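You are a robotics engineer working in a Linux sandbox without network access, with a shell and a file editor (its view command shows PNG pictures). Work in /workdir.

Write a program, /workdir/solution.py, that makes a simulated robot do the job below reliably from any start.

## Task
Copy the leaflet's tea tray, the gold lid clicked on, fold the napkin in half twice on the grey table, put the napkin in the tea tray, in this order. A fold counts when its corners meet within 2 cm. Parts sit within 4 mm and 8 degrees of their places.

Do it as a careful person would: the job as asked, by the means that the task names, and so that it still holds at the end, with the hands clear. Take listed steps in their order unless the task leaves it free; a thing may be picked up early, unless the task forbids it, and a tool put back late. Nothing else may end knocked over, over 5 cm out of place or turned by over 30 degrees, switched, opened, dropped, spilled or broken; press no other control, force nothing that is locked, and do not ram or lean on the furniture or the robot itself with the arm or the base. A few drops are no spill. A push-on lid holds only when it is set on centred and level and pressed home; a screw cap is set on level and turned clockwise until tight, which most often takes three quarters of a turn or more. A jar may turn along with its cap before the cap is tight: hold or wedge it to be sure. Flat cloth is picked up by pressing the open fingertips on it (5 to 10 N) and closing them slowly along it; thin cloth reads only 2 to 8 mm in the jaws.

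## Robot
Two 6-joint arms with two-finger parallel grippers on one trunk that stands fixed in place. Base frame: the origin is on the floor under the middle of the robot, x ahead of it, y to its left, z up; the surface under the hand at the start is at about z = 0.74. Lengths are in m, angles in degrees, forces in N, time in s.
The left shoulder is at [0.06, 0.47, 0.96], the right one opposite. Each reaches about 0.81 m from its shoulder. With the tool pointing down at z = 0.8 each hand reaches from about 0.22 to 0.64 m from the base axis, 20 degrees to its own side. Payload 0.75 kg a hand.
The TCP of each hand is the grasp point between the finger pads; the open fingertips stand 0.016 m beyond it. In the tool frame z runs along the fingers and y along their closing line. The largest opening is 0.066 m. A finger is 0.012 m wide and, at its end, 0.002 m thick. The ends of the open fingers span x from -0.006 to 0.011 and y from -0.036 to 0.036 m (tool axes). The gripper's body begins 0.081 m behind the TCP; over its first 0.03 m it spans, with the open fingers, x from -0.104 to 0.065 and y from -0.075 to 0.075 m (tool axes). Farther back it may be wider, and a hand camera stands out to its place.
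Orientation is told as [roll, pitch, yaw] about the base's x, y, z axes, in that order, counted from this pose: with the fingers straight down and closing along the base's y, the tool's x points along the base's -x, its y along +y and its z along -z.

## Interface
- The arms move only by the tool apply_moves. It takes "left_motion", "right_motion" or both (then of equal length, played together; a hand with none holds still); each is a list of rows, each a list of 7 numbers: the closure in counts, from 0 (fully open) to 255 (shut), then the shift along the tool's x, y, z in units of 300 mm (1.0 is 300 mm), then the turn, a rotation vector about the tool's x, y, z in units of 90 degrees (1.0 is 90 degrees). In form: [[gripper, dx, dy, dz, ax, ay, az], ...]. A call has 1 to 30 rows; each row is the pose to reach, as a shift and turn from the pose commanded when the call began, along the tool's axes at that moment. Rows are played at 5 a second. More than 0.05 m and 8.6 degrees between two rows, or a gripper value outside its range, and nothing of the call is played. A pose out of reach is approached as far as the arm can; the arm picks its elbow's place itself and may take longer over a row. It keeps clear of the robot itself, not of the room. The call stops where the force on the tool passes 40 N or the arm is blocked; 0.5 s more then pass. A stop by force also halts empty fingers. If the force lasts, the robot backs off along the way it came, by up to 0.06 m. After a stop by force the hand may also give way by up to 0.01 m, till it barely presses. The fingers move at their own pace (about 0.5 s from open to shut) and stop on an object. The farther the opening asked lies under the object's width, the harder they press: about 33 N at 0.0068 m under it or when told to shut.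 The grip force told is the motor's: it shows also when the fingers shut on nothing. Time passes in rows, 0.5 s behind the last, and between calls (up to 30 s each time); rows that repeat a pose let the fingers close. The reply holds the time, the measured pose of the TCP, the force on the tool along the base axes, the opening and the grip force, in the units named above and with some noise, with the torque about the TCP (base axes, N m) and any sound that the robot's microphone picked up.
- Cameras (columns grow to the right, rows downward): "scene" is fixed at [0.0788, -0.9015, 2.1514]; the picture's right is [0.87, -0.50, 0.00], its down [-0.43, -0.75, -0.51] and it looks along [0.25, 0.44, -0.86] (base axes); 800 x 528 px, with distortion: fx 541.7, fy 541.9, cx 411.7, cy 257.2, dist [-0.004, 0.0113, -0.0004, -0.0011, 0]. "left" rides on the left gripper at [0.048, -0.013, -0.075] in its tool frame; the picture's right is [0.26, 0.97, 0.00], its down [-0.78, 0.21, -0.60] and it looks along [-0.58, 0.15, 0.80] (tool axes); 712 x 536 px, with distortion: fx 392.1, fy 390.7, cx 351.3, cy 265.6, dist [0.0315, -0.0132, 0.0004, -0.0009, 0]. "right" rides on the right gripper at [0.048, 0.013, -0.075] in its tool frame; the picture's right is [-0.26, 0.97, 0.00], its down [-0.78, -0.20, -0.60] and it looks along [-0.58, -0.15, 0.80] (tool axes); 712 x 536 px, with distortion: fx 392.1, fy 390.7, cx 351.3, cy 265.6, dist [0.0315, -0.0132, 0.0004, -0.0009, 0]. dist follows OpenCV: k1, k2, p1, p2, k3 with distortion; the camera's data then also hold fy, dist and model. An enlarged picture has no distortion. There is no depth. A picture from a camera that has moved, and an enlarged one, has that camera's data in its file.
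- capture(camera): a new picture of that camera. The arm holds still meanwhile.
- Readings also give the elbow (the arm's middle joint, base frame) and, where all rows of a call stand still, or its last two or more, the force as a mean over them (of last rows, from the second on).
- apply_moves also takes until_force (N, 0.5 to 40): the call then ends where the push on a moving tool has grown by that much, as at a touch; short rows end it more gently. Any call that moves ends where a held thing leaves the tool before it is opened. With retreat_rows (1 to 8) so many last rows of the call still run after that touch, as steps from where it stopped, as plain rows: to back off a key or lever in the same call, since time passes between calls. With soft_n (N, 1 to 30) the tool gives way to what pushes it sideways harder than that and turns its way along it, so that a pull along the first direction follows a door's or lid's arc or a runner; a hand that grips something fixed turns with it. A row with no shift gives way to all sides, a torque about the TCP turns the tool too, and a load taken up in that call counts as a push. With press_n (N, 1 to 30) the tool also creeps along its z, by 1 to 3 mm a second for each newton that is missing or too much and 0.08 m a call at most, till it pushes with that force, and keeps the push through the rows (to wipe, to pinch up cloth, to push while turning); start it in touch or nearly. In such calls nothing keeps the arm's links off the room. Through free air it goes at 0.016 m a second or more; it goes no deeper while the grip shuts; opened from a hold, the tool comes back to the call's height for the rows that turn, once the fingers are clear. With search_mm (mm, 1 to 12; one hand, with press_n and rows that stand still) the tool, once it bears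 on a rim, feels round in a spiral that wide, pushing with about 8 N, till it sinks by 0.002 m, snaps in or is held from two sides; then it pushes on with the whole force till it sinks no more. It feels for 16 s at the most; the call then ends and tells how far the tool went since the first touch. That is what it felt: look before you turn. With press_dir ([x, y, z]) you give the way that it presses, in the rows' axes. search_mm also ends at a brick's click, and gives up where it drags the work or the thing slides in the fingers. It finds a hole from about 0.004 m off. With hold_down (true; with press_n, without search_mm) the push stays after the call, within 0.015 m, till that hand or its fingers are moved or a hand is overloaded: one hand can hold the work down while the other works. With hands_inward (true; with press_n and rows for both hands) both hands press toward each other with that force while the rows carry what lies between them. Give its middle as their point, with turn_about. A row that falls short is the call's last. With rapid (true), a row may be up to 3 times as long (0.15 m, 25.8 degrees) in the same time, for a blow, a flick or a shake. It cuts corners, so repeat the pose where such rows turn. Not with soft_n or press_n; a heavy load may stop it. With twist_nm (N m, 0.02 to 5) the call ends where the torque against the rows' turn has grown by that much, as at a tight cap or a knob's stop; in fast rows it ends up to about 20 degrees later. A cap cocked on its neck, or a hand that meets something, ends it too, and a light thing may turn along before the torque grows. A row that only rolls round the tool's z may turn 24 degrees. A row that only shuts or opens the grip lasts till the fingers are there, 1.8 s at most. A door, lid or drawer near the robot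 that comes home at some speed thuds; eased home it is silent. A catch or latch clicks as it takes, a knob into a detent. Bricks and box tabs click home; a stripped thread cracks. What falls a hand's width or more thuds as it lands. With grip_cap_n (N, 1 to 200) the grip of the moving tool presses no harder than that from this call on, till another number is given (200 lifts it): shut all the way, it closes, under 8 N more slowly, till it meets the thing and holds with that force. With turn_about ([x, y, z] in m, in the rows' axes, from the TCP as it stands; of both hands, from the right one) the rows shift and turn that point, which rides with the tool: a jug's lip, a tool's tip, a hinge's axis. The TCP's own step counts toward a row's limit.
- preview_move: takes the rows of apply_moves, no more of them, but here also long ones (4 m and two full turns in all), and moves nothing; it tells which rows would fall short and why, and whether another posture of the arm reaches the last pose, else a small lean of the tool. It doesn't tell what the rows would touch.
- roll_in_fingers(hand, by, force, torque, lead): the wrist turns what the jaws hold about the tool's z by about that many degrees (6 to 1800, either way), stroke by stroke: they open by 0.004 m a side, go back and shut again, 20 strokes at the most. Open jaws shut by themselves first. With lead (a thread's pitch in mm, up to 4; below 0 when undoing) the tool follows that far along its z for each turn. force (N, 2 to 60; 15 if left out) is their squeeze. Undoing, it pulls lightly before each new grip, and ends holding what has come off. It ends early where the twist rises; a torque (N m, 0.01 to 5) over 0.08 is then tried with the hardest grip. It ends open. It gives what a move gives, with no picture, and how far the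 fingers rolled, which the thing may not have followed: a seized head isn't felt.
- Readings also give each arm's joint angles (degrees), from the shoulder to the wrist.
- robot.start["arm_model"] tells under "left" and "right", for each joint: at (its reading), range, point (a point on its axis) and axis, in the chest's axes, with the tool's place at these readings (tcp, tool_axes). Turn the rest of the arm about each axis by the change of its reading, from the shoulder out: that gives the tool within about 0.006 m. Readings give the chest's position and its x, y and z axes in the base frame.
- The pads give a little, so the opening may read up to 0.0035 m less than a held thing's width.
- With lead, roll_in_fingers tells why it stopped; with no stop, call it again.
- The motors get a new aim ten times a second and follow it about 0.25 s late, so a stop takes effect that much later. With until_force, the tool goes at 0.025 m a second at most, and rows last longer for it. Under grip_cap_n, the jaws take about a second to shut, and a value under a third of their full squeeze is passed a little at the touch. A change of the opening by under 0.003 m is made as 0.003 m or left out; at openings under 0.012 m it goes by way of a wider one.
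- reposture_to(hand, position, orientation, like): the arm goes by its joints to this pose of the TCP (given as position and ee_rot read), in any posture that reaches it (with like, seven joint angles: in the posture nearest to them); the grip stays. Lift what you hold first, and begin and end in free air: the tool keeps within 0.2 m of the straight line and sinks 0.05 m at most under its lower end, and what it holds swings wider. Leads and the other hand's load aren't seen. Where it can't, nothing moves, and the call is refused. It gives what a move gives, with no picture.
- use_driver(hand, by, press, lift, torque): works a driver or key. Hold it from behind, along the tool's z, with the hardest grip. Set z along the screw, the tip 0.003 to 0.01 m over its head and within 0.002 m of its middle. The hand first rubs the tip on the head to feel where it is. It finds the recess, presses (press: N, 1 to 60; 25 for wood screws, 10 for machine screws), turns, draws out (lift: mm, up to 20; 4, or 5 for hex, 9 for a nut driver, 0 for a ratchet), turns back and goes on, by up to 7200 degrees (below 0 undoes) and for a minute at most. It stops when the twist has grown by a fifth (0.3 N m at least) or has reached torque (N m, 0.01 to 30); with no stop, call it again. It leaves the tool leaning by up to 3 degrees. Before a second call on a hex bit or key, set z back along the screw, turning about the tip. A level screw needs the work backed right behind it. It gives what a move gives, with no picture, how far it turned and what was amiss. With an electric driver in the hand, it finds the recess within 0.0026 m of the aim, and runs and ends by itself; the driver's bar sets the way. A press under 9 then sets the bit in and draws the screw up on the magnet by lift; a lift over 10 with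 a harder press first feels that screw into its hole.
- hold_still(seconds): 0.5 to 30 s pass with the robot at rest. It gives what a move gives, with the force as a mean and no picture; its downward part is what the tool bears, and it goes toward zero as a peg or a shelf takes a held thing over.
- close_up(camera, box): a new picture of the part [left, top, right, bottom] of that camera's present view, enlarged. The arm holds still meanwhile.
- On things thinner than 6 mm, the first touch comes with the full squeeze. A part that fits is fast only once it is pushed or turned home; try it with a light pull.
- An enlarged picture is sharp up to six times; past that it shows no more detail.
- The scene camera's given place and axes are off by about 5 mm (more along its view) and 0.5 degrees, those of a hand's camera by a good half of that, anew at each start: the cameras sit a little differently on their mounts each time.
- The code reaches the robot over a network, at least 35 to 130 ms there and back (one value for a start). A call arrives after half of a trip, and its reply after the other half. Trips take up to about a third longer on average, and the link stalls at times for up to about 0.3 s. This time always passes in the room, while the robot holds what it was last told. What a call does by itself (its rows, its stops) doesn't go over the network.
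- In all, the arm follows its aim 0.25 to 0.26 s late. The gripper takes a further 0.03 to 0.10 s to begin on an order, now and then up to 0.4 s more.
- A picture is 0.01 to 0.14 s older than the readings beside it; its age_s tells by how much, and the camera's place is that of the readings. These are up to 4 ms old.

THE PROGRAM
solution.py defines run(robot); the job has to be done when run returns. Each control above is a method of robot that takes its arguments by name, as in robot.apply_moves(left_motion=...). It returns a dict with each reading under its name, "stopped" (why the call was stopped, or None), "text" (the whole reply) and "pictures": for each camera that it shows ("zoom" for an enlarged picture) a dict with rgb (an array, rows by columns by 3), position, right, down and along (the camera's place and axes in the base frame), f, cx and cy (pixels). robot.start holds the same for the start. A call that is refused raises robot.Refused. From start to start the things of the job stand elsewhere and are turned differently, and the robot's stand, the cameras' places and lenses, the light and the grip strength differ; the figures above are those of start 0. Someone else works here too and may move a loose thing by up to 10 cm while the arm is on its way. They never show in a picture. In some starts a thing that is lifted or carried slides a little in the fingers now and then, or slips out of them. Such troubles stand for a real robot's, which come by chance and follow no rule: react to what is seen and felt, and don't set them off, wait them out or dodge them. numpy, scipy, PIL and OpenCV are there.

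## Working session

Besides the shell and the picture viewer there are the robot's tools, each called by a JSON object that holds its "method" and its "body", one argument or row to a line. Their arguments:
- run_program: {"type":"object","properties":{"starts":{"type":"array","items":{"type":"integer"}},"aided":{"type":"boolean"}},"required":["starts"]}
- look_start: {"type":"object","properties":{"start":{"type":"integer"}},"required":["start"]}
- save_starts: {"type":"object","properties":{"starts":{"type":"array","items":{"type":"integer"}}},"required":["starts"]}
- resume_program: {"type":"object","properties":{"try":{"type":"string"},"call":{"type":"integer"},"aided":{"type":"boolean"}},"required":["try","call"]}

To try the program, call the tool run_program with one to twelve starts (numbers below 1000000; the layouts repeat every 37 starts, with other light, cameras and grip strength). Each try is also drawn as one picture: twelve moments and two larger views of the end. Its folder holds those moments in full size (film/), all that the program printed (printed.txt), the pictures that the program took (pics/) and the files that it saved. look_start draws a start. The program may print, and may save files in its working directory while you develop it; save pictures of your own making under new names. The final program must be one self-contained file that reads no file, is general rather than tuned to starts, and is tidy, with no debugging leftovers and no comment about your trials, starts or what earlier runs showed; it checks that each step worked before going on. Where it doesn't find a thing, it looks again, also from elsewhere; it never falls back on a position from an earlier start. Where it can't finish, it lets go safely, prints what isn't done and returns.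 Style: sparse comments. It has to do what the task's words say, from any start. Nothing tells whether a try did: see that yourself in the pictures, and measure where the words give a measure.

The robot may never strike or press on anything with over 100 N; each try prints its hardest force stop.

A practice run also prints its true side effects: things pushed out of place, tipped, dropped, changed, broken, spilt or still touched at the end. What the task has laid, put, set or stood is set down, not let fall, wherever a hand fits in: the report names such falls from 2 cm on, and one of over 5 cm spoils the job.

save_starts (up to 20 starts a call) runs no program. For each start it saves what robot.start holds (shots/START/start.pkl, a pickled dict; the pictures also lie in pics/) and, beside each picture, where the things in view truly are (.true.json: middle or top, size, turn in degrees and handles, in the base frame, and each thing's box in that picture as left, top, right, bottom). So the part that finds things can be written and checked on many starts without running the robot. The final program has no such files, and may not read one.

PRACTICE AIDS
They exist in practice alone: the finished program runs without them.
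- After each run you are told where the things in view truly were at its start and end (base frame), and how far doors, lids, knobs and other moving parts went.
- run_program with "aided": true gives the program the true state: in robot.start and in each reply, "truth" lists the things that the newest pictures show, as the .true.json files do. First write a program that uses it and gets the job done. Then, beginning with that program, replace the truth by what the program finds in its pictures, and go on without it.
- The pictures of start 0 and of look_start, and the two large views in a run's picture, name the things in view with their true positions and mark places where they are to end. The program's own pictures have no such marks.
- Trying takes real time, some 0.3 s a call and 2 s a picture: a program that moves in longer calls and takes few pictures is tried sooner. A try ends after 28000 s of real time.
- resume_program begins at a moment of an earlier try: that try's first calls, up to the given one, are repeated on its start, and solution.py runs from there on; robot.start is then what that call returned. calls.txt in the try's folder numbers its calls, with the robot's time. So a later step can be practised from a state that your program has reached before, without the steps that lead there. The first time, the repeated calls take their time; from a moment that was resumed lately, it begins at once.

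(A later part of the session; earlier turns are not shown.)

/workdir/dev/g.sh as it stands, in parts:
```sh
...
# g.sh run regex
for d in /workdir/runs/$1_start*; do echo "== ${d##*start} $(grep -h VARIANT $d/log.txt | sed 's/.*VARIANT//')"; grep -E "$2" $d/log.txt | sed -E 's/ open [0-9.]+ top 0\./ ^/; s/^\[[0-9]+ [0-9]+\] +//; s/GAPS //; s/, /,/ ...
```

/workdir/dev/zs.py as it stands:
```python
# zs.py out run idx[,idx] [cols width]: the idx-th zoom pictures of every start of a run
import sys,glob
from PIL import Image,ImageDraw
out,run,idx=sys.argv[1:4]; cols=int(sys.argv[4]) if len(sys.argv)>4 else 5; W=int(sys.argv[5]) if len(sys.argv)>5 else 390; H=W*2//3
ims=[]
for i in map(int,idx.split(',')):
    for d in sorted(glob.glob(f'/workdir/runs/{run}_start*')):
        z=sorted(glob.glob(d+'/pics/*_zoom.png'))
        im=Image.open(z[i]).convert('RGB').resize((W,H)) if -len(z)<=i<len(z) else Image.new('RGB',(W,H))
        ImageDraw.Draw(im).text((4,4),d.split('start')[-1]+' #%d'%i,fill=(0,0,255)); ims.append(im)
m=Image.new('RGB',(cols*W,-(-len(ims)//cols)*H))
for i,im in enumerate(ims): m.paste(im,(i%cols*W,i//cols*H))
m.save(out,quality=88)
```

```bash
cd /workdir; for s in 12 49 86 123 160 197 234 271 308 345; do echo == $s $(grep -h VARIANT runs/028_start$s/log.txt | sed 's/.*VARIANT//'); grep -E "FOLD|pre off|2 hang|T. off|T. DRAG|STOPPED|SHORT" runs/028_start$s/log.txt | sed -E 's/ open [0-9.]+ top 0\./ ^/; s/^\[[0-9]+ [0-9]+\] +//; s/GAPS //; s/, /,/g' | cut -c1-70; done; python dev/zs.py dev/n038.jpg 028 1,2 5 390
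```

```text
== 12 tilt 60 early 1 pre 0.0 ci 0.015 deep 0.005
FOLD 1 [[2,-9,-1],[6,-11,-1],[-7,-342,0],[-3,-344,0]] ^755
call 60 STOPPED stopped in row 8 (left hand): the held thing left the 
2 hang [[-35,0,16],[-1,4,-9],[-16,-45,13],[18,-41,-12]] ^924
call 71 SHORT right hand out of reach,approached as far as the arm can
call 77 SHORT right hand out of reach,approached as far as the arm can
FOLD 2 [[-49,-6,1],[9,76,-3],[-40,-100,4],[18,-18,0]] ^785
T0 DRAG want [-40. -43.] moved [-38.3 -44.4  -0.3] z -2.7
T0 off [[-49,-6,1],[9,76,-3],[-40,-100,4],[18,-18,0]] ^785
T1 DRAG want [-40. -43.] moved [-39.5 -43.9  -0.1] z -2.9
T1 off [[-49,-6,1],[9,76,-3],[-40,-100,4],[18,-18,0]] ^785
call 117 SHORT right hand out of reach,approached as far as the arm ca
== 49 tilt 60 early 0 pre 0.012 ci 0.03 deep 0.005
FOLD 1 [[4,-10,-1],[7,-11,-1],[-3,-343,0],[0,-344,0]] ^757
pre off [[4,-10,-1],[8,-10,-1],[4,-344,0],[8,-344,0]] ^756
call 70 STOPPED stopped in row 4 (left hand): the held thing left the 
2 hang [[2,-3,20],[-19,-3,-10],[24,-13,-10],[3,-13,-40]] ^927
call 81 SHORT right hand out of reach,approached as far as the arm can
FOLD 2 [[0,-22,0],[-11,41,1],[26,-26,-1],[15,37,0]] ^774
T0 DRAG want [ 14. -11.] moved [10.3 -6.3 -0.1] z 0.3
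T0 off [[0,-21,0],[-11,41,1],[26,-26,-1],[15,36,0]] ^774
T1 DRAG want [ 14. -11.] moved [14.5 -6.7  0.2] z 0.1
T1 off [[-1,-21,0],[-10,41,1],[25,-27,-1],[16,35,0]] ^774
== 86 tilt 35 early 0 pre 0.012 ci 0.03 deep 0.005
FOLD 1 [[3,-6,-1],[4,-8,0],[-11,-342,-1],[-10,-344,0]] ^755
pre off [[3,-7,-1],[4,-8,0],[-4,-343,-1],[-3,-344,0]] ^755
call 71 STOPPED stopped in row 3 (left hand): the held thing left the 
2 hang [[16,-5,-5],[3,2,-4],[15,-45,-6],[2,-38,-5]] ^922
call 82 SHORT right hand out of reach,approached as far as the arm can
call 85 SHORT right hand out of reach,approached as far as the arm can
FOLD 2 [[17,-2,0],[11,32,0],[5,-53,0],[-1,-19,0]] ^778
T0 DRAG want [ 13. -25.] moved [ 11.3 -22.9  -0.2] z -0.0
T0 off [[17,-3,0],[15,23,0],[1,-45,0],[-1,-19,0]] ^775
T1 DRAG want [ 11. -23.] moved [  9.7 -20.9  -0.1] z -0.2
T1 off [[16,-4,0],[16,22,0],[-1,-45,0],[-1,-19,0]] ^774
== 123 tilt 60 early 0 pre 0.012 ci 0.015 deep 0.002
FOLD 1 [[68,-9,0],[5,11,0],[8,-345,0],[-55,-325,0]] ^759
pre off [[66,-3,0],[5,11,0],[15,-344,0],[-46,-330,0]] ^758
2 hang [[49,-18,-21],[13,4,-1],[26,-24,-24],[-10,-2,-4]] ^922
call 78 SHORT right hand out of reach,approached as far as the arm can
FOLD 2 [[49,14,0],[18,23,0],[25,-11,0],[-6,-2,0]] ^777
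T0 DRAG want [39.  5.] moved [32.7 -5.9 -0.2] z -1.0
T0 off [[50,9,0],[18,22,0],[26,-15,0],[-6,-2,0]] ^767
T1 DRAG want [40.  0.] moved [32.8 -9.1  0. ] z -1.3
T1 off [[48,5,0],[20,19,0],[21,-16,0],[-7,-2,0]] ^767
== 160 tilt 60 early 1 pre 0.0 ci 0.03 deep 0.005
FOLD 1 [[5,-8,0],[5,-8,0],[-11,-344,0],[-11,-344,0]] ^754
call 67 STOPPED stopped in row 4 (left hand): the held thing left the 
call 69 STOPPED stopped in row 3 (left hand): the held thing left the 
2 hang [[14,-5,-9],[-2,2,-2],[26,-42,-15],[10,-35,-8]] ^92
call 80 SHORT right hand out of reach,approached as far as the arm can
call 86 SHORT right hand out of reach,approached as far as the arm can
FOLD 2 [[3,-29,0],[9,41,0],[1,-80,0],[7,-10,0]] ^828
T0 DRAG want [  5. -49.] moved [  2.  -47.8  -0.3] z -2.7
T0 off [[3,-29,0],[9,41,0],[1,-80,0],[7,-10,0]] ^828
T1 DRAG want [  5. -49.] moved [  3.3 -48.5  -0.1] z -2.9
T1 off [[3,-29,0],[9,41,0],[1,-80,0],[7,-10,0]] ^828
call 125 SHORT right hand out of reach,approached as far as the arm ca
== 197 tilt 35 early 1 pre 0.012 ci 0.015 deep 0.005
FOLD 1 [[2,-9,-1],[6,-9,0],[-12,-344,-1],[-8,-344,0]] ^755
pre off [[1,-8,-1],[6,-9,0],[-6,-343,-1],[-1,-344,0]] ^755
2 hang [[6,-1,-7],[4,27,-7],[14,-41,-3],[12,-13,-3]] ^922
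call 78 SHORT right hand out of reach,approached as far as the arm can
call 81 SHORT right hand out of reach,approached as far as the arm can
FOLD 2 [[8,0,0],[11,84,1],[12,-101,-1],[15,-17,0]] ^782
T0 DRAG want [ 14. -39.] moved [ 13.  -37.5   0.1] z -0.4
T0 off [[9,1,0],[6,81,0],[18,-97,0],[15,-17,0]] ^78
T1 DRAG want [ 17. -37.] moved [ 16.6 -35.   -0.1] z -0.3
T1 off [[10,2,0],[5,82,0],[20,-96,0],[15,-16,0]] ^779
== 234 tilt 35 early 1 pre 0.012 ci 0.015 deep 0.005
FOLD 1 [[2,-8,-1],[6,-8,0],[-10,-344,-1],[-6,-344,0]] ^755
pre off [[3,-8,-1],[6,-8,0],[-5,-344,-1],[-2,-344,0]] ^755
2 hang [[-3,-12,21],[-3,26,2],[8,-36,-4],[8,2,-23]] ^923
call 78 SHORT right hand out of reach,approached as far as the arm can
call 81 SHORT right hand out of reach,approached as far as the arm can
FOLD 2 [[-1,-43,0],[-11,8,0],[19,-39,0],[9,12,0]] ^784
T0 DRAG want [  9. -38.] moved [  7.7 -36.1   0.1] z -1.8
T0 off [[12,-27,2],[-12,7,1],[35,-24,-1],[11,10,-2]] ^784
T1 DRAG want [ 23. -23.] moved [ 22.8 -21.2  -0.2] z -1.8
T1 off [[9,-33,3],[-7,3,1],[32,-26,0],[16,10,-2]] ^784
== 271 tilt 35 early 0 pre 0.0 ci 0.015 deep 0.005
FOLD 1 [[3,-8,-1],[5,-8,0],[-11,-344,-1],[-9,-344,0]] ^755
call 61 STOPPED stopped in row 5 (left hand): the held thing left the 
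2 hang [[1,-1,-5],[-11,6,-1],[21,-38,-4],[9,-31,0]] ^923
call 72 SHORT right hand out of reach,approached as far as the arm can
call 75 SHORT right hand out of reach,approached as far as the arm can
FOLD 2 [[3,-4,0],[-11,15,0],[32,-42,0],[18,-23,0]] ^777
T0 DRAG want [ 19. -24.] moved [ 16.6 -22.1  -0.2] z -0.4
T0 off [[3,-4,-1],[-6,10,1],[25,-38,-2],[16,-24,0]] ^774
T1 DRAG want [ 16. -23.] moved [ 14.4 -20.4  -0.4] z -0.5
T1 off [[3,-5,-1],[-3,9,1],[20,-38,-2],[14,-24,0]] ^769
== 308 tilt 35 early 1 pre 0.0 ci 0.03 deep 0.002
FOLD 1 [[5,-8,-1],[6,-9,0],[-11,-343,-1],[-10,-344,0]] ^755
call 60 STOPPED stopped in row 4 (left hand): the held thing left the 
call 62 STOPPED stopped in row 2 (left hand): the held thing left the 
call 64 STOPPED stopped in row 2 (left hand): the held thing left the 
2 hang [[-27,-20,10],[-12,-3,-12],[-13,-50,17],[2,-33,-5]] ^927
call 75 SHORT right hand out of reach,approached as far as the arm can
call 78 SHORT right hand out of reach,approached as far as the arm can
FOLD 2 [[-32,-32,0],[0,88,0],[-26,-123,0],[6,-3,0]] ^789
T0 DRAG want [-28. -63.] moved [-28.7 -63.7   0.2] z -0.5
T0 off [[-20,-27,0],[-20,86,0],[7,-114,0],[7,-1,0]] ^786
T1 DRAG want [ -9. -56.] moved [ -9.7 -56.2  -0.1] z 0.1
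T1 off [[-10,-29,0],[-44,76,0],[42,-103,0],[8,2,0]] ^786
== 345 tilt 35 early 0 pre 0.0 ci 0.015 deep 0.005
FOLD 1 [[8,-8,0],[4,-9,-1],[-16,-342,1],[-20,-343,0]] ^755
2 hang [[15,-1,-6],[3,7,-8],[15,-37,-2],[3,-29,-4]] ^921
call 74 SHORT right hand out of reach,approached as far as the arm can
call 77 SHORT right hand out of reach,approached as far as the arm can
FOLD 2 [[16,1,1],[23,66,0],[-3,-68,0],[4,-3,-1]] ^773
T0 DRAG want [ 11. -23.] moved [  9.7 -20.6  -0.2] z 0.3
T0 off [[17,0,1],[27,55,0],[-7,-58,0],[3,-3,-1]] ^773
T1 DRAG want [ 10. -20.] moved [  9.1 -18.    0.1] z -0.2
T1 off [[17,0,1],[28,53,0],[-8,-56,0],[3,-3,-1]] ^773
```

View /workdir/dev/n038.jpg

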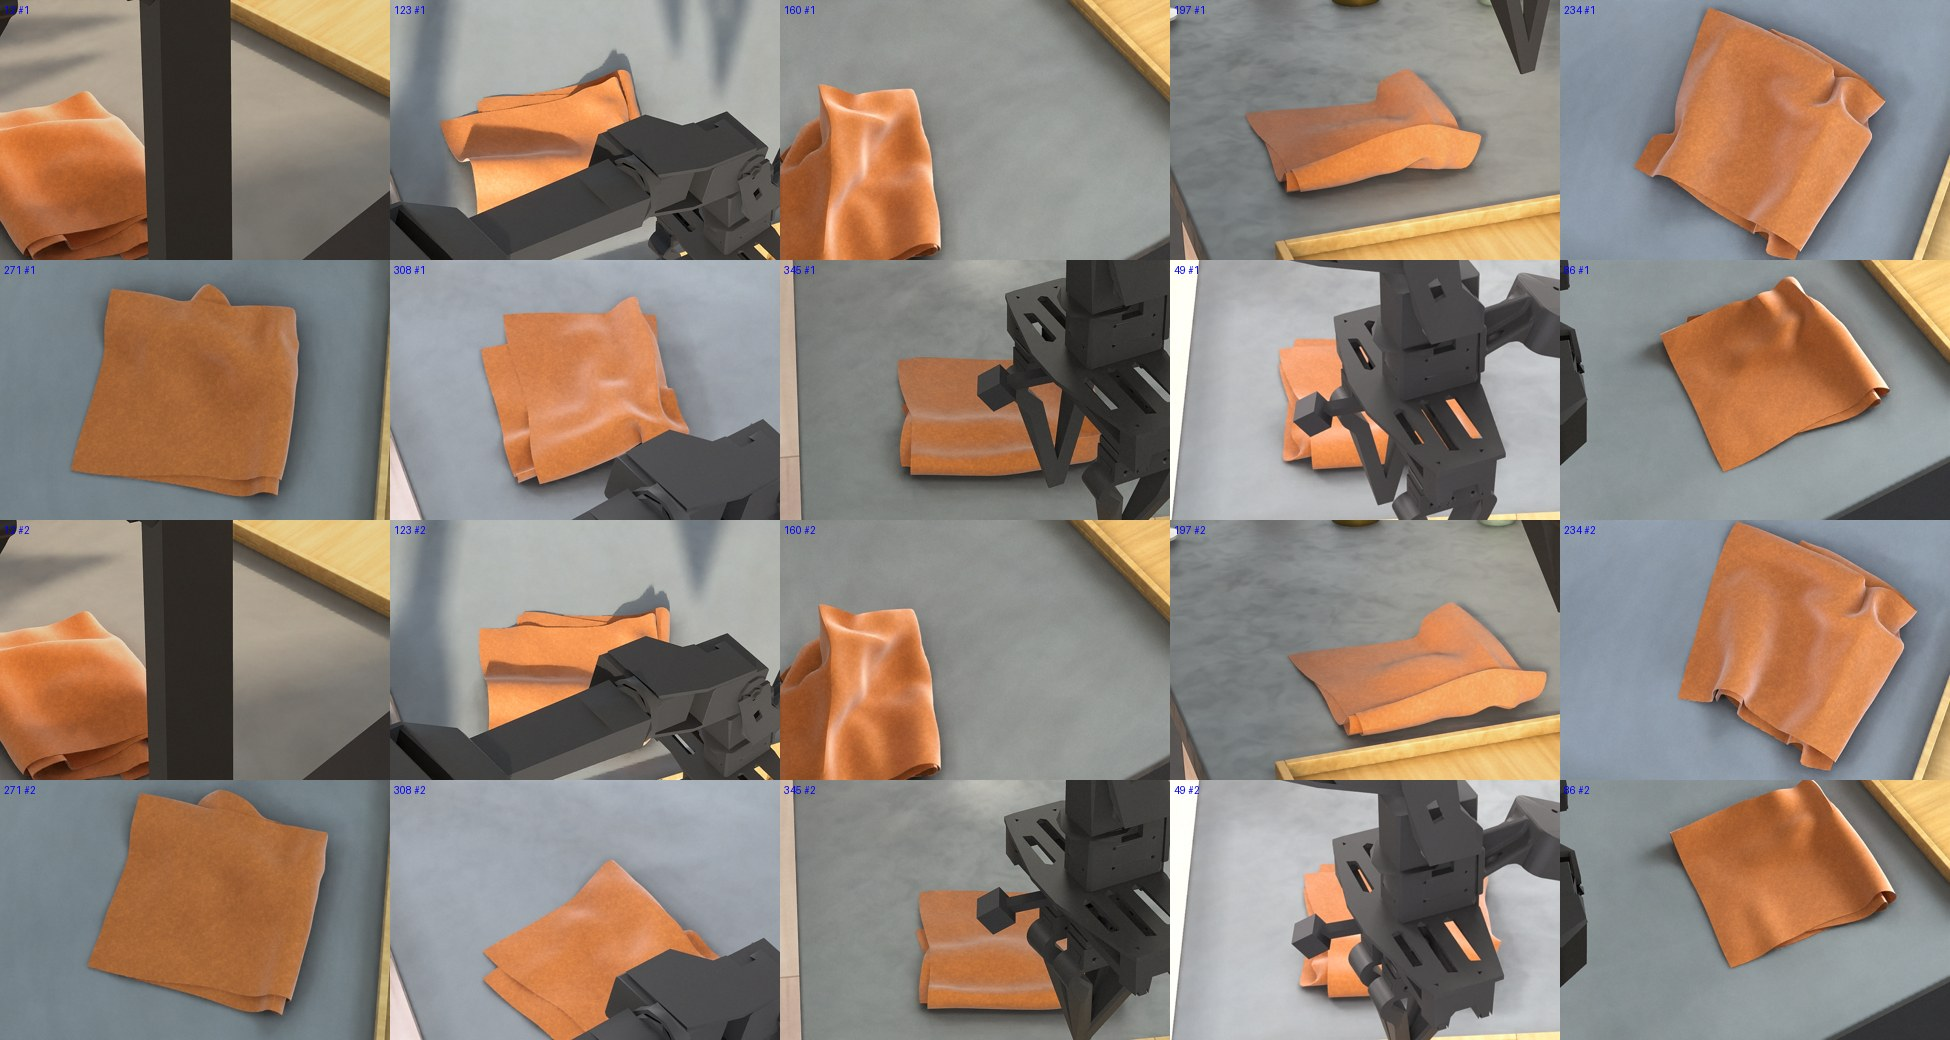

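```bash
cd /workdir; for r in 016 017 018 019; do echo "#### $r"; grep -h "PINCH" runs/${r}_start*/log.txt | sed -E 's/^\[[0-9]+ [0-9]+\] +//; s/, /,/g' | cut -c7-110 | head -14; done; for r in 020 021 022 023; do echo "#### $r"; grep -h "VARIANT" runs/${r}_start*/log.txt | sed -E 's/^\[[0-9]+ [0-9]+\] +//' | cut -c1-90 | head -8; done
```

```text
#### 016
#### 017
right e -4 roll 1.0 op 36 F 10 sh -0.5 | tips d 13 z 742 roll 2.6 | open 0.0 corners [[-25,-22,-51]]
left e -4 roll 1.0 op 36 F 10 sh -0.5 | tips d 10 z 743 roll 2.9 | open 0.0023 corners [[1,18,-1]]
right e -4 roll 1.0 op 36 F 4 sh -0.5 | tips d 7 z 742 roll 2.0 | open 0.0 corners [[-26,-22,-51]]
left e -4 roll 1.0 op 36 F 4 sh -0.5 | tips d 1 z 743 roll 1.7 | open 0.002 corners [[0,27,10]]
right e -4 roll 3.0 op 30 F 7 sh 0.5 | tips d 25 z 742 roll 3.5 | open 0.0 corners [[-27,-27,-48]]
left e -4 roll 3.0 op 30 F 7 sh 0.5 | tips d 26 z 744 roll 3.7 | open 0.0017 corners [[-22,37,9]]
right e -4 roll 1.0 op 36 F 7 sh 0.0 | tips d 21 z 742 roll 1.9 | open 0.0 corners [[-27,-21,-51]]
left e -4 roll 1.0 op 36 F 7 sh 0.0 | tips d 11 z 743 roll 1.1 | open 0.002 corners [[5,38,-14]]
right e -4 roll 2.5 op 30 F 7 sh 0.5 | tips d 26 z 742 roll 3.3 | open 0.0 corners [[-29,-26,-48]]
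left e -4 roll 2.5 op 30 F 7 sh 0.5 | tips d 19 z 743 roll 2.1 | open 0.002 corners [[19,26,-3]]
right e -4 roll 2.5 op 30 F 7 sh 0.5 | tips d 18 z 742 roll 2.4 | open 0.0017 corners [[-2,-21,10]]
left e -4 roll 2.5 op 30 F 7 sh 0.5 | tips d 26 z 743 roll 3.2 | open 0.002 corners [[22,41,8]]
left e -5 roll 5.0 op 36 F 4 sh 0.0 | tips d 12 z 745 roll 5.6 | open 0.002 corners [[-2,13,-11],[-25,-2
right e -5 roll 5.0 op 36 F 4 sh 0.0 | tips d 19 z 742 roll 6.7 | open 0.0017 corners [[-8,54,-52]]
#### 018
right e 22 roll 0.0+0 op 55 F 7 | d 73 z 742 roll 1.0 | open 0.002 [[-10,-27,-35]]
left e 22 roll 0.0+0 op 55 F 7 | d 75 z 743 roll 0.7 | open 0.002 [[-6,19,-32]]
right e 22 roll 0.0+0 op 55 F 10 | d 73 z 743 roll 0.2 | open 0.0038 [[-11,-27,-33],[-37,-52,-61]]
left e 22 roll 0.0+0 op 55 F 10 | d 78 z 744 roll 0.5 | open 0.0017 [[-8,20,-27]]
right e 22 roll 0.0+0 op 55 F 10 | d 71 z 743 roll 0.2 | open 0.0029 [[-34,-27,-11],[-6,-53,-58]]
left e 22 roll 0.0+0 op 55 F 10 | d 69 z 743 roll -0.0 | open 0.0032 [[-17,14,-21]]
right e 22 roll 0.0+0 op 55 F 10 | d 71 z 743 roll 0.8 | open 0.0023 [[-33,-10,-16],[-29,-46,-62]]
left e 22 roll 0.0+0 op 55 F 10 | d 75 z 743 roll 0.3 | open 0.0032 [[-11,15,13]]
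right e 14 roll 0.0+0 op 50 F 7 | d 55 z 742 roll 0.2 | open 0.0021 [[-6,-21,-19]]
left e 14 roll 0.0+0 op 50 F 7 | d 61 z 742 roll 0.1 | open 0.002 [[-3,20,-16]]
right e -5 roll 2.5+5 op 55 F 10 | d 53 z 744 roll 8.6 | open 0.002 [[-8,-23,8],[-71,-45,-60]]
left e -5 roll 2.5+5 op 55 F 10 | d 46 z 743 roll 7.7 | open 0.0014 [[-4,18,-5],[-60,21,-61]]
right e -5 roll 2.5+5 op 55 F 10 | d 45 z 745 roll 7.8 | open 0.0021 [[-7,-20,-3],[-74,-47,-61]]
left e -5 roll 2.5+5 op 55 F 10 | d 46 z 743 roll 7.5 | open 0.0022 [[1,-4,12],[-73,12,-61]]
#### 019
right off [1.6 3.2 0.7] open 0.0043
left off [ 1.4 -0.7  0.9] open 0.002
right off [8.9 5.3 0.4] open 0.0014
left off [  3.5 -10.2  -2.3] open 0.0026
right off [8.  6.4 1.1] open 0.0021
left off [3.6 0.3 0.7] open 0.0
right off [7.4 4.7 0.3] open 0.0022
left off [-60.9  55.9  -3.7] open 0.0018
right off [2.4 2.1 1.2] open 0.0054
left off [ 7.5 -4.4  1.1] open 0.0
right off [11.1  2.5  0.9] open 0.0018
left off [-40.3  44.8  -3.1] open 0.0018
right off [10.6 17.8  0.6] open 0.0
left off [ 6.7 -3.5  0.8] open 0.0019
#### 020
#### 021
#### 022
#### 023
VARIANT F 14 lean 0 in 0.026 nin 0.012 step 0.01 slack 0.03 depth 0.028 lift 0.055
VARIANT F 14 lean 0 in 0.026 nin 0.012 step 0.01 slack 0.045 depth 0.04 lift 0.055
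VARIANT F 9 lean 6 in 0.042 nin 0.012 step 0.0052 slack 0.03 depth 0.028 lift 0.055
VARIANT F 14 lean 0 in 0.034 nin 0.012 step 0.01 slack 0.03 depth 0.028 lift 0.055
VARIANT F 9 lean 6 in 0.034 nin 0.018 step 0.0052 slack 0.03 depth 0.04 lift 0.04
VARIANT F 14 lean 6 in 0.026 nin 0.018 step 0.01 slack 0.045 depth 0.04 lift 0.04
VARIANT F 9 lean 0 in 0.034 nin 0.018 step 0.0052 slack 0.03 depth 0.028 lift 0.04
VARIANT F 14 lean 6 in 0.026 nin 0.018 step 0.01 slack 0.03 depth 0.028 lift 0.055
```

```bash
cd /workdir; sed -n '/^class View/,/def fit_tray/p' src/b_see.py | head -120; sed -n '1,60p' dev/mock.py
```

```text
class View:
    """A picture of a hand's camera, without its distortion, placed by the arm's calibration."""

    FINGER = np.array([[-1.2, -0.1, 15], [8.6, -0.1, 15], [8.6, 2.3, 15], [14.5, 14.5, -14], [21, 29, -40], [5, 45, -60],
                       [-28.2, 7.4, -60]]) / 1000

    def __init__(self, picture, arm):
        self.arm, self.joints, self.opening = arm, arm.joints(), arm.read("opening")
        self.f, self.centre = picture["f"], np.array([picture["cx"], picture["cy"]])
        lens = np.array([[self.f, 0, picture["cx"]], [0, self.f, picture["cy"]], [0, 0, 1]])
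        given = lens * [[1, 1, 1], [1, picture.get("fy", self.f) / self.f, 1], [1, 1, 1]]
        size = picture["rgb"].shape[1::-1]
        maps = cv2.initUndistortRectifyMap(given, np.array(picture.get("dist", [0] * 5), float), None, lens, size, cv2.CV_32FC1)
        rgb = cv2.remap(picture["rgb"], *maps, cv2.INTER_CUBIC, borderMode=cv2.BORDER_REPLICATE)
        self.rgb = cv2.GaussianBlur(rgb.astype(np.float32), (0, 0), 0.8)
        self.update()

    def update(self):
        self.tool = forward(self.arm.side, self.joints + self.arm.bias)
        self.eye, self.axes = compose(self.tool, self.arm.camera)
        hidden = np.zeros(self.rgb.shape[:2], np.uint8)
        for side in (1, -1):
            corners = (self.FINGER + [0, self.opening / 2, 0]) * [1, side, 1]
            cv2.fillPoly(hidden, [np.round(self.project(self.tool[0] + corners @ self.tool[1].T)).astype(np.int32)], 1)
        self.clear = cv2.dilate(hidden, np.ones((9, 9), np.uint8)) == 0
        self.clear[:3] = self.clear[-3:] = self.clear[:, :3] = self.clear[:, -3:] = False

    def project(self, points):
        local = (points - self.eye) @ self.axes
        return np.clip(local[..., :2] / np.maximum(local[..., 2:], 0.003) * self.f + self.centre, -9000, 9000)

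    def sample(self, pixels):
        flat = pixels.reshape(len(pixels), -1, 2).astype(np.float32)
        return cv2.remap(self.rgb, flat, None, cv2.INTER_LINEAR, borderMode=cv2.BORDER_REPLICATE).reshape(*pixels.shape[:-1], 3)

    def shows(self, pixels):
        spots = np.clip(np.round(pixels).astype(int), 0, np.array(self.clear.shape[::-1]) - 1)
        return self.clear[spots[..., 1], spots[..., 0]]

    def unhidden(self, points, things, margin=0.002):
        seen = self.shows(self.project(points))
        for thing in things:
            if seen.any():
                seen[seen] = ~thing.kind.hides(thing.place, thing.axis, points[seen], self.eye, margin)
        return seen

    def steps_across(self, pixels, normals, reach, tint):
        """Edge strength (0 to 1) at half-pixel steps along the normals, and each peak's exact offset."""
        offsets = np.arange(-2 * reach - 3, 2 * reach + 4) / 2
        spots = pixels[:, None] + offsets[:, None] * normals[:, None]
        along = normals[:, None, ::-1] * [1, -1]
        before, after = self.sample(spots - 1.5 * along), self.sample(spots + 1.5 * along)
        colours = (before + after + self.sample(spots)) / 3
        change = colours[:, 4:] - colours[:, :-4]
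        size = norm(change) if tint is None else np.maximum(change @ tint, 0)
        left, middle, right = size[:, :-2], size[:, 1:-1], size[:, 2:]
        peak = (middle >= left) & (middle > right) & self.shows(spots[:, 3:-3])
        contrast = np.maximum(middle - 0.8 * norm(after - before)[:, 3:-3], 0) / (colours[:, 3:-3].mean(2) + 60)
        exact = offsets[3:-3] + 0.25 * (left - right) / np.minimum(left - 2 * middle + right, -1e-6)
        return peak * contrast ** 2 / (contrast ** 2 + 0.045 ** 2), exact

    def fit(self, edges, place, axes, spread, things=(), tint=None, pivot=0.0):
        """Lays a model's edges on the picture's: a random search within the spread (3 shifts, 3 turns), then least squares."""
        spread, change = np.array(spread, float), np.zeros(6)
        middle = place + pivot * axes[:, 2]
        draws = np.random.default_rng(0).normal(size=(2500, 6)) * spread
        draws[0] = 0
        for scale in (1, 0.5, 0.25, 0.1, 0, 0, 0, 0):
            rotation = turn(change[3:])
            fit = Fit(middle + change[:3] + rotation @ (place - middle), rotation @ axes)
            points, tangents = edges(fit.place, fit.axes, self.eye)
            seen = self.unhidden(points, things)
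            if seen.sum() < 12:
                return fit
            points, tangents = points[seen], tangents[seen]
            pixels = self.project(points)
            normals = unit(self.project(points + 1e-4 * tangents) - pixels)[:, ::-1] * [1, -1]
            moves = [*np.eye(3), *(np.cross(e, points - middle - change[:3]) for e in np.eye(3))]
            slopes = np.array([((self.project(points + 1e-5 * m) - pixels) * normals).sum(1) for m in moves]).T / 1e-5
            if scale:
                shifts = (scale * draws @ slopes.T).astype(np.float32)
                reach = int(min(2.5 * shifts.std(0).max(), 90)) + 3
                strength = self.steps_across(pixels, normals, reach, tint)[0]
                slack = max(0.22 * shifts.std(), 0.7)
                soft = strength.copy()
                for k in range(1, int(4 * slack) + 1):
                    near = strength * np.exp(-(k / 2 / slack) ** 2 / 2)
                    soft[:, k:] = np.maximum(soft[:, k:], near[:, :-k])
                    soft[:, :-k] = np.maximum(soft[:, :-k], near[:, k:])
                soft[:, [0, -1]] = 0
                scores = soft[np.arange(len(points)), np.clip(np.round(2 * (shifts + reach)).astype(int), 0, 4 * reach)].mean(1)
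                change += scale * draws[np.argmax(scores - 0.006 * (((change + scale * draws) / (spread + 1e-9)) ** 2).sum(1))]
            else:
                strength, exact = self.steps_across(pixels, normals, 3, tint)
                best = np.arange(len(points)), np.argmax(strength * np.exp(-(np.arange(-6, 7) / 5) ** 2), 1)
                strength, misses = strength[best], np.clip(exact[best], -4, 4)
                weights = 0.5 * strength / (1 + (misses / 0.8) ** 2)
                prior = np.diag(1 / (spread + 1e-6) ** 2)
                change += np.linalg.solve(slopes.T * weights @ slopes + prior, slopes.T @ (weights * misses) - prior @ change)
        fit.share, fit.count, fit.in_view = np.mean(strength * np.exp(-(misses / 1.5) ** 2)), len(points), seen.mean()
        return fit

    def fit_part(self, kind, place, axis, spread, things=()):
        return self.fit(kind.edges, place, axes_about(axis), spread, things, pivot=kind.rings[0][1])

    def fit_tray(self, place, axes, spread, things=()):
class Mock:
    class Refused(Exception): pass
    COL={CUP:((165,205,180),(70,88,78)),POT:((225,225,220),(75,72,68)),CADDY:((170,50,45),(62,51,38)),GOLD_LID:((150,120,45),(180,145,62)),POT_LID:((225,225,222),(232,232,230)),STRAINER:((172,168,170),(120,118,121))}
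    def __init__(s,n,hook=None):
        d=pickle.load(open(f'/workdir/shots/{n}/start.pkl','rb')); s.rng=np.random.default_rng(n); s.t=0; s.hook=hook; s.n=0
        s.arm={h:Arm(None,d,h) for h in('left','right')}; s.q={h:a.joints() for h,a in s.arm.items()}; s.cmd={h:forward(h,q+joint_slack(q)[0]) for h,q in s.q.items()}
        s.bias={h:s.rng.normal(size=6)*np.radians([.3,.3,.3,1.5,1.5,1.5]) for h in s.q}; s.op={h:.066 for h in s.q}; s.held={h:None for h in s.q}; s.parts=[]
        for t in true_things(n):
            if t['name'] in NAMES: s.parts.append([NAMES[t['name']],at(t['centre'],.74),np.eye(3)])
            if t['name']=='napkin': s.nap=np.array(t['corners'])
            if t['name']=='grey table': s.table=np.array(t['top']); s.tray=at(s.table[:2]+[-.145,-.345],.74)
        if len(s.parts)<7: s.parts.append([next(k for k in PARTS if sum(p[0] is k for p in s.parts)<PARTS.count(k)),np.array([.55,.42,.74]),np.eye(3)])
        s.truth=[dict(name='napkin',corners=s.nap.tolist())]
        s.start=dict(s.reply(),pictures={h:s.pic(h) for h in s.q},truth=s.truth)
    def tool(s,h): return forward(h,s.q[h]+s.bias[h])
    def reply(s,stopped=None):
        r=dict(stopped=stopped,text='',time=s.t)
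        for h,q in s.q.items():
            p,R=forward(h,q); r.update({h+'_position':p.round(4).tolist(),h+'_ee_rot':Rotation.from_matrix(R@DOWN_AXES).as_euler('xyz',degrees=True).round(1).tolist(),h+'_opening':s.op[h],h+'_finger_force':0,h+'_wrist_force':[0,0,0],h+'_joint angles':[0]*7})
        return r
    def floor(s,P):
        k,p,R=P; z=.74; o=p[:2]-s.tray[:2]
        if np.all(abs(o)<TRAY_HALF):
            z=.746 if (np.all(o>BASIN[0]) and np.all(o<BASIN[1])) or min(norm(SOCKETS[:,:2]-o))<.003 else .758
        for Q in s.parts:
            if Q is not P and norm((Q[1]-p)[:2])<.02 and Q[1][2]<p[2]: z=max(z,Q[1][2]+{STRAINER:.028,POT_LID:.068,GOLD_LID:.056}.get(k,.05))
        return z-(body_points(k)@R.T)[:,2].min()
    def go(s,h,pose):
        if s.arm[h].span(*pose)>.6065: print('MOCK out of reach',h,s.n)
        a=inverse(h,*pose); sag,band=joint_slack(s.q[h]); s.q[h]=np.clip(s.q[h],a-sag-band,a-sag+band); s.cmd[h]=pose
        if s.held[h]:
            P,loc=s.held[h]; P[1:]=compose(s.tool(h),loc); dz=s.floor(P)-P[1][2]
            if dz>0: p,R=forward(h,s.q[h]); s.q[h]=inverse(h,p+dz*UP,R); P[1:]=compose(s.tool(h),loc)
        t=s.tool(h); pts=t[0]+hand_points(s.op[h])@t[1].T
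        if pts[:,2].min()<.741:
            p,R=forward(h,s.q[h]); s.q[h]=inverse(h,p+(.741-pts[:,2].min())*UP,R); t=s.tool(h); pts=t[0]+hand_points(s.op[h])@t[1].T
            if hand_points(s.op[h])[np.argmin(pts[:,2]),2]<.014: print('MOCK table hit',h,s.n)
        for P in s.parts:
            if not(s.held[h] and s.held[h][0] is P) and P[0].depth(P[1],P[2][:,2],pts).max()>.0015: print('MOCK hit',P[0].name,h,s.n)
    def drop(s,h):
        P=s.held[h][0]; s.held[h]=None; P[2]=axes_about(P[2][:,2]*(abs(P[2][2,2])>.9)*[0,0,1]+P[2][:,2]*[1,1,0]*(abs(P[2][2,2])<=.9)) if 0 else P[2]; P[1][2]=s.floor(P)
    def grip(s,h,g):
        want=.066*(1-g/255); t=s.tool(h)
        if s.held[h]:
            if want>s.op[h]+.002: s.drop(h); s.op[h]=want
            return
        for w in np.arange(s.op[h],want,-.0005):
            pts=t[0]+np.array([(.003,w/2*sg,z) for sg in(1,-1) for z in np.arange(0,.0151,.001)])@t[1].T
            for P in s.parts:
                if P[0].depth(P[1],P[2][:,2],pts).max()>0:
                    loc=relative(t,(P[1],P[2])); c=relative(t,(P[1]+P[2][:,2]*P[0].height/2,P[2]))[0][1]; loc[0][1]-=c; s.held[h]=(P,loc); s.op[h]=w-2*abs(c); return
        s.op[h]=want
    def apply_moves(s,**kw):
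        s.n+=1; stop=None
        for h in s.q:
            rows=kw.get(h+'_motion')
            if rows is None: continue
            assert 1<=len(rows)<=30; base=s.cmd[h]; last=base
            for r in rows:
                assert len(r)==7 and all(type(x) in(float,int) for x in r),r
```

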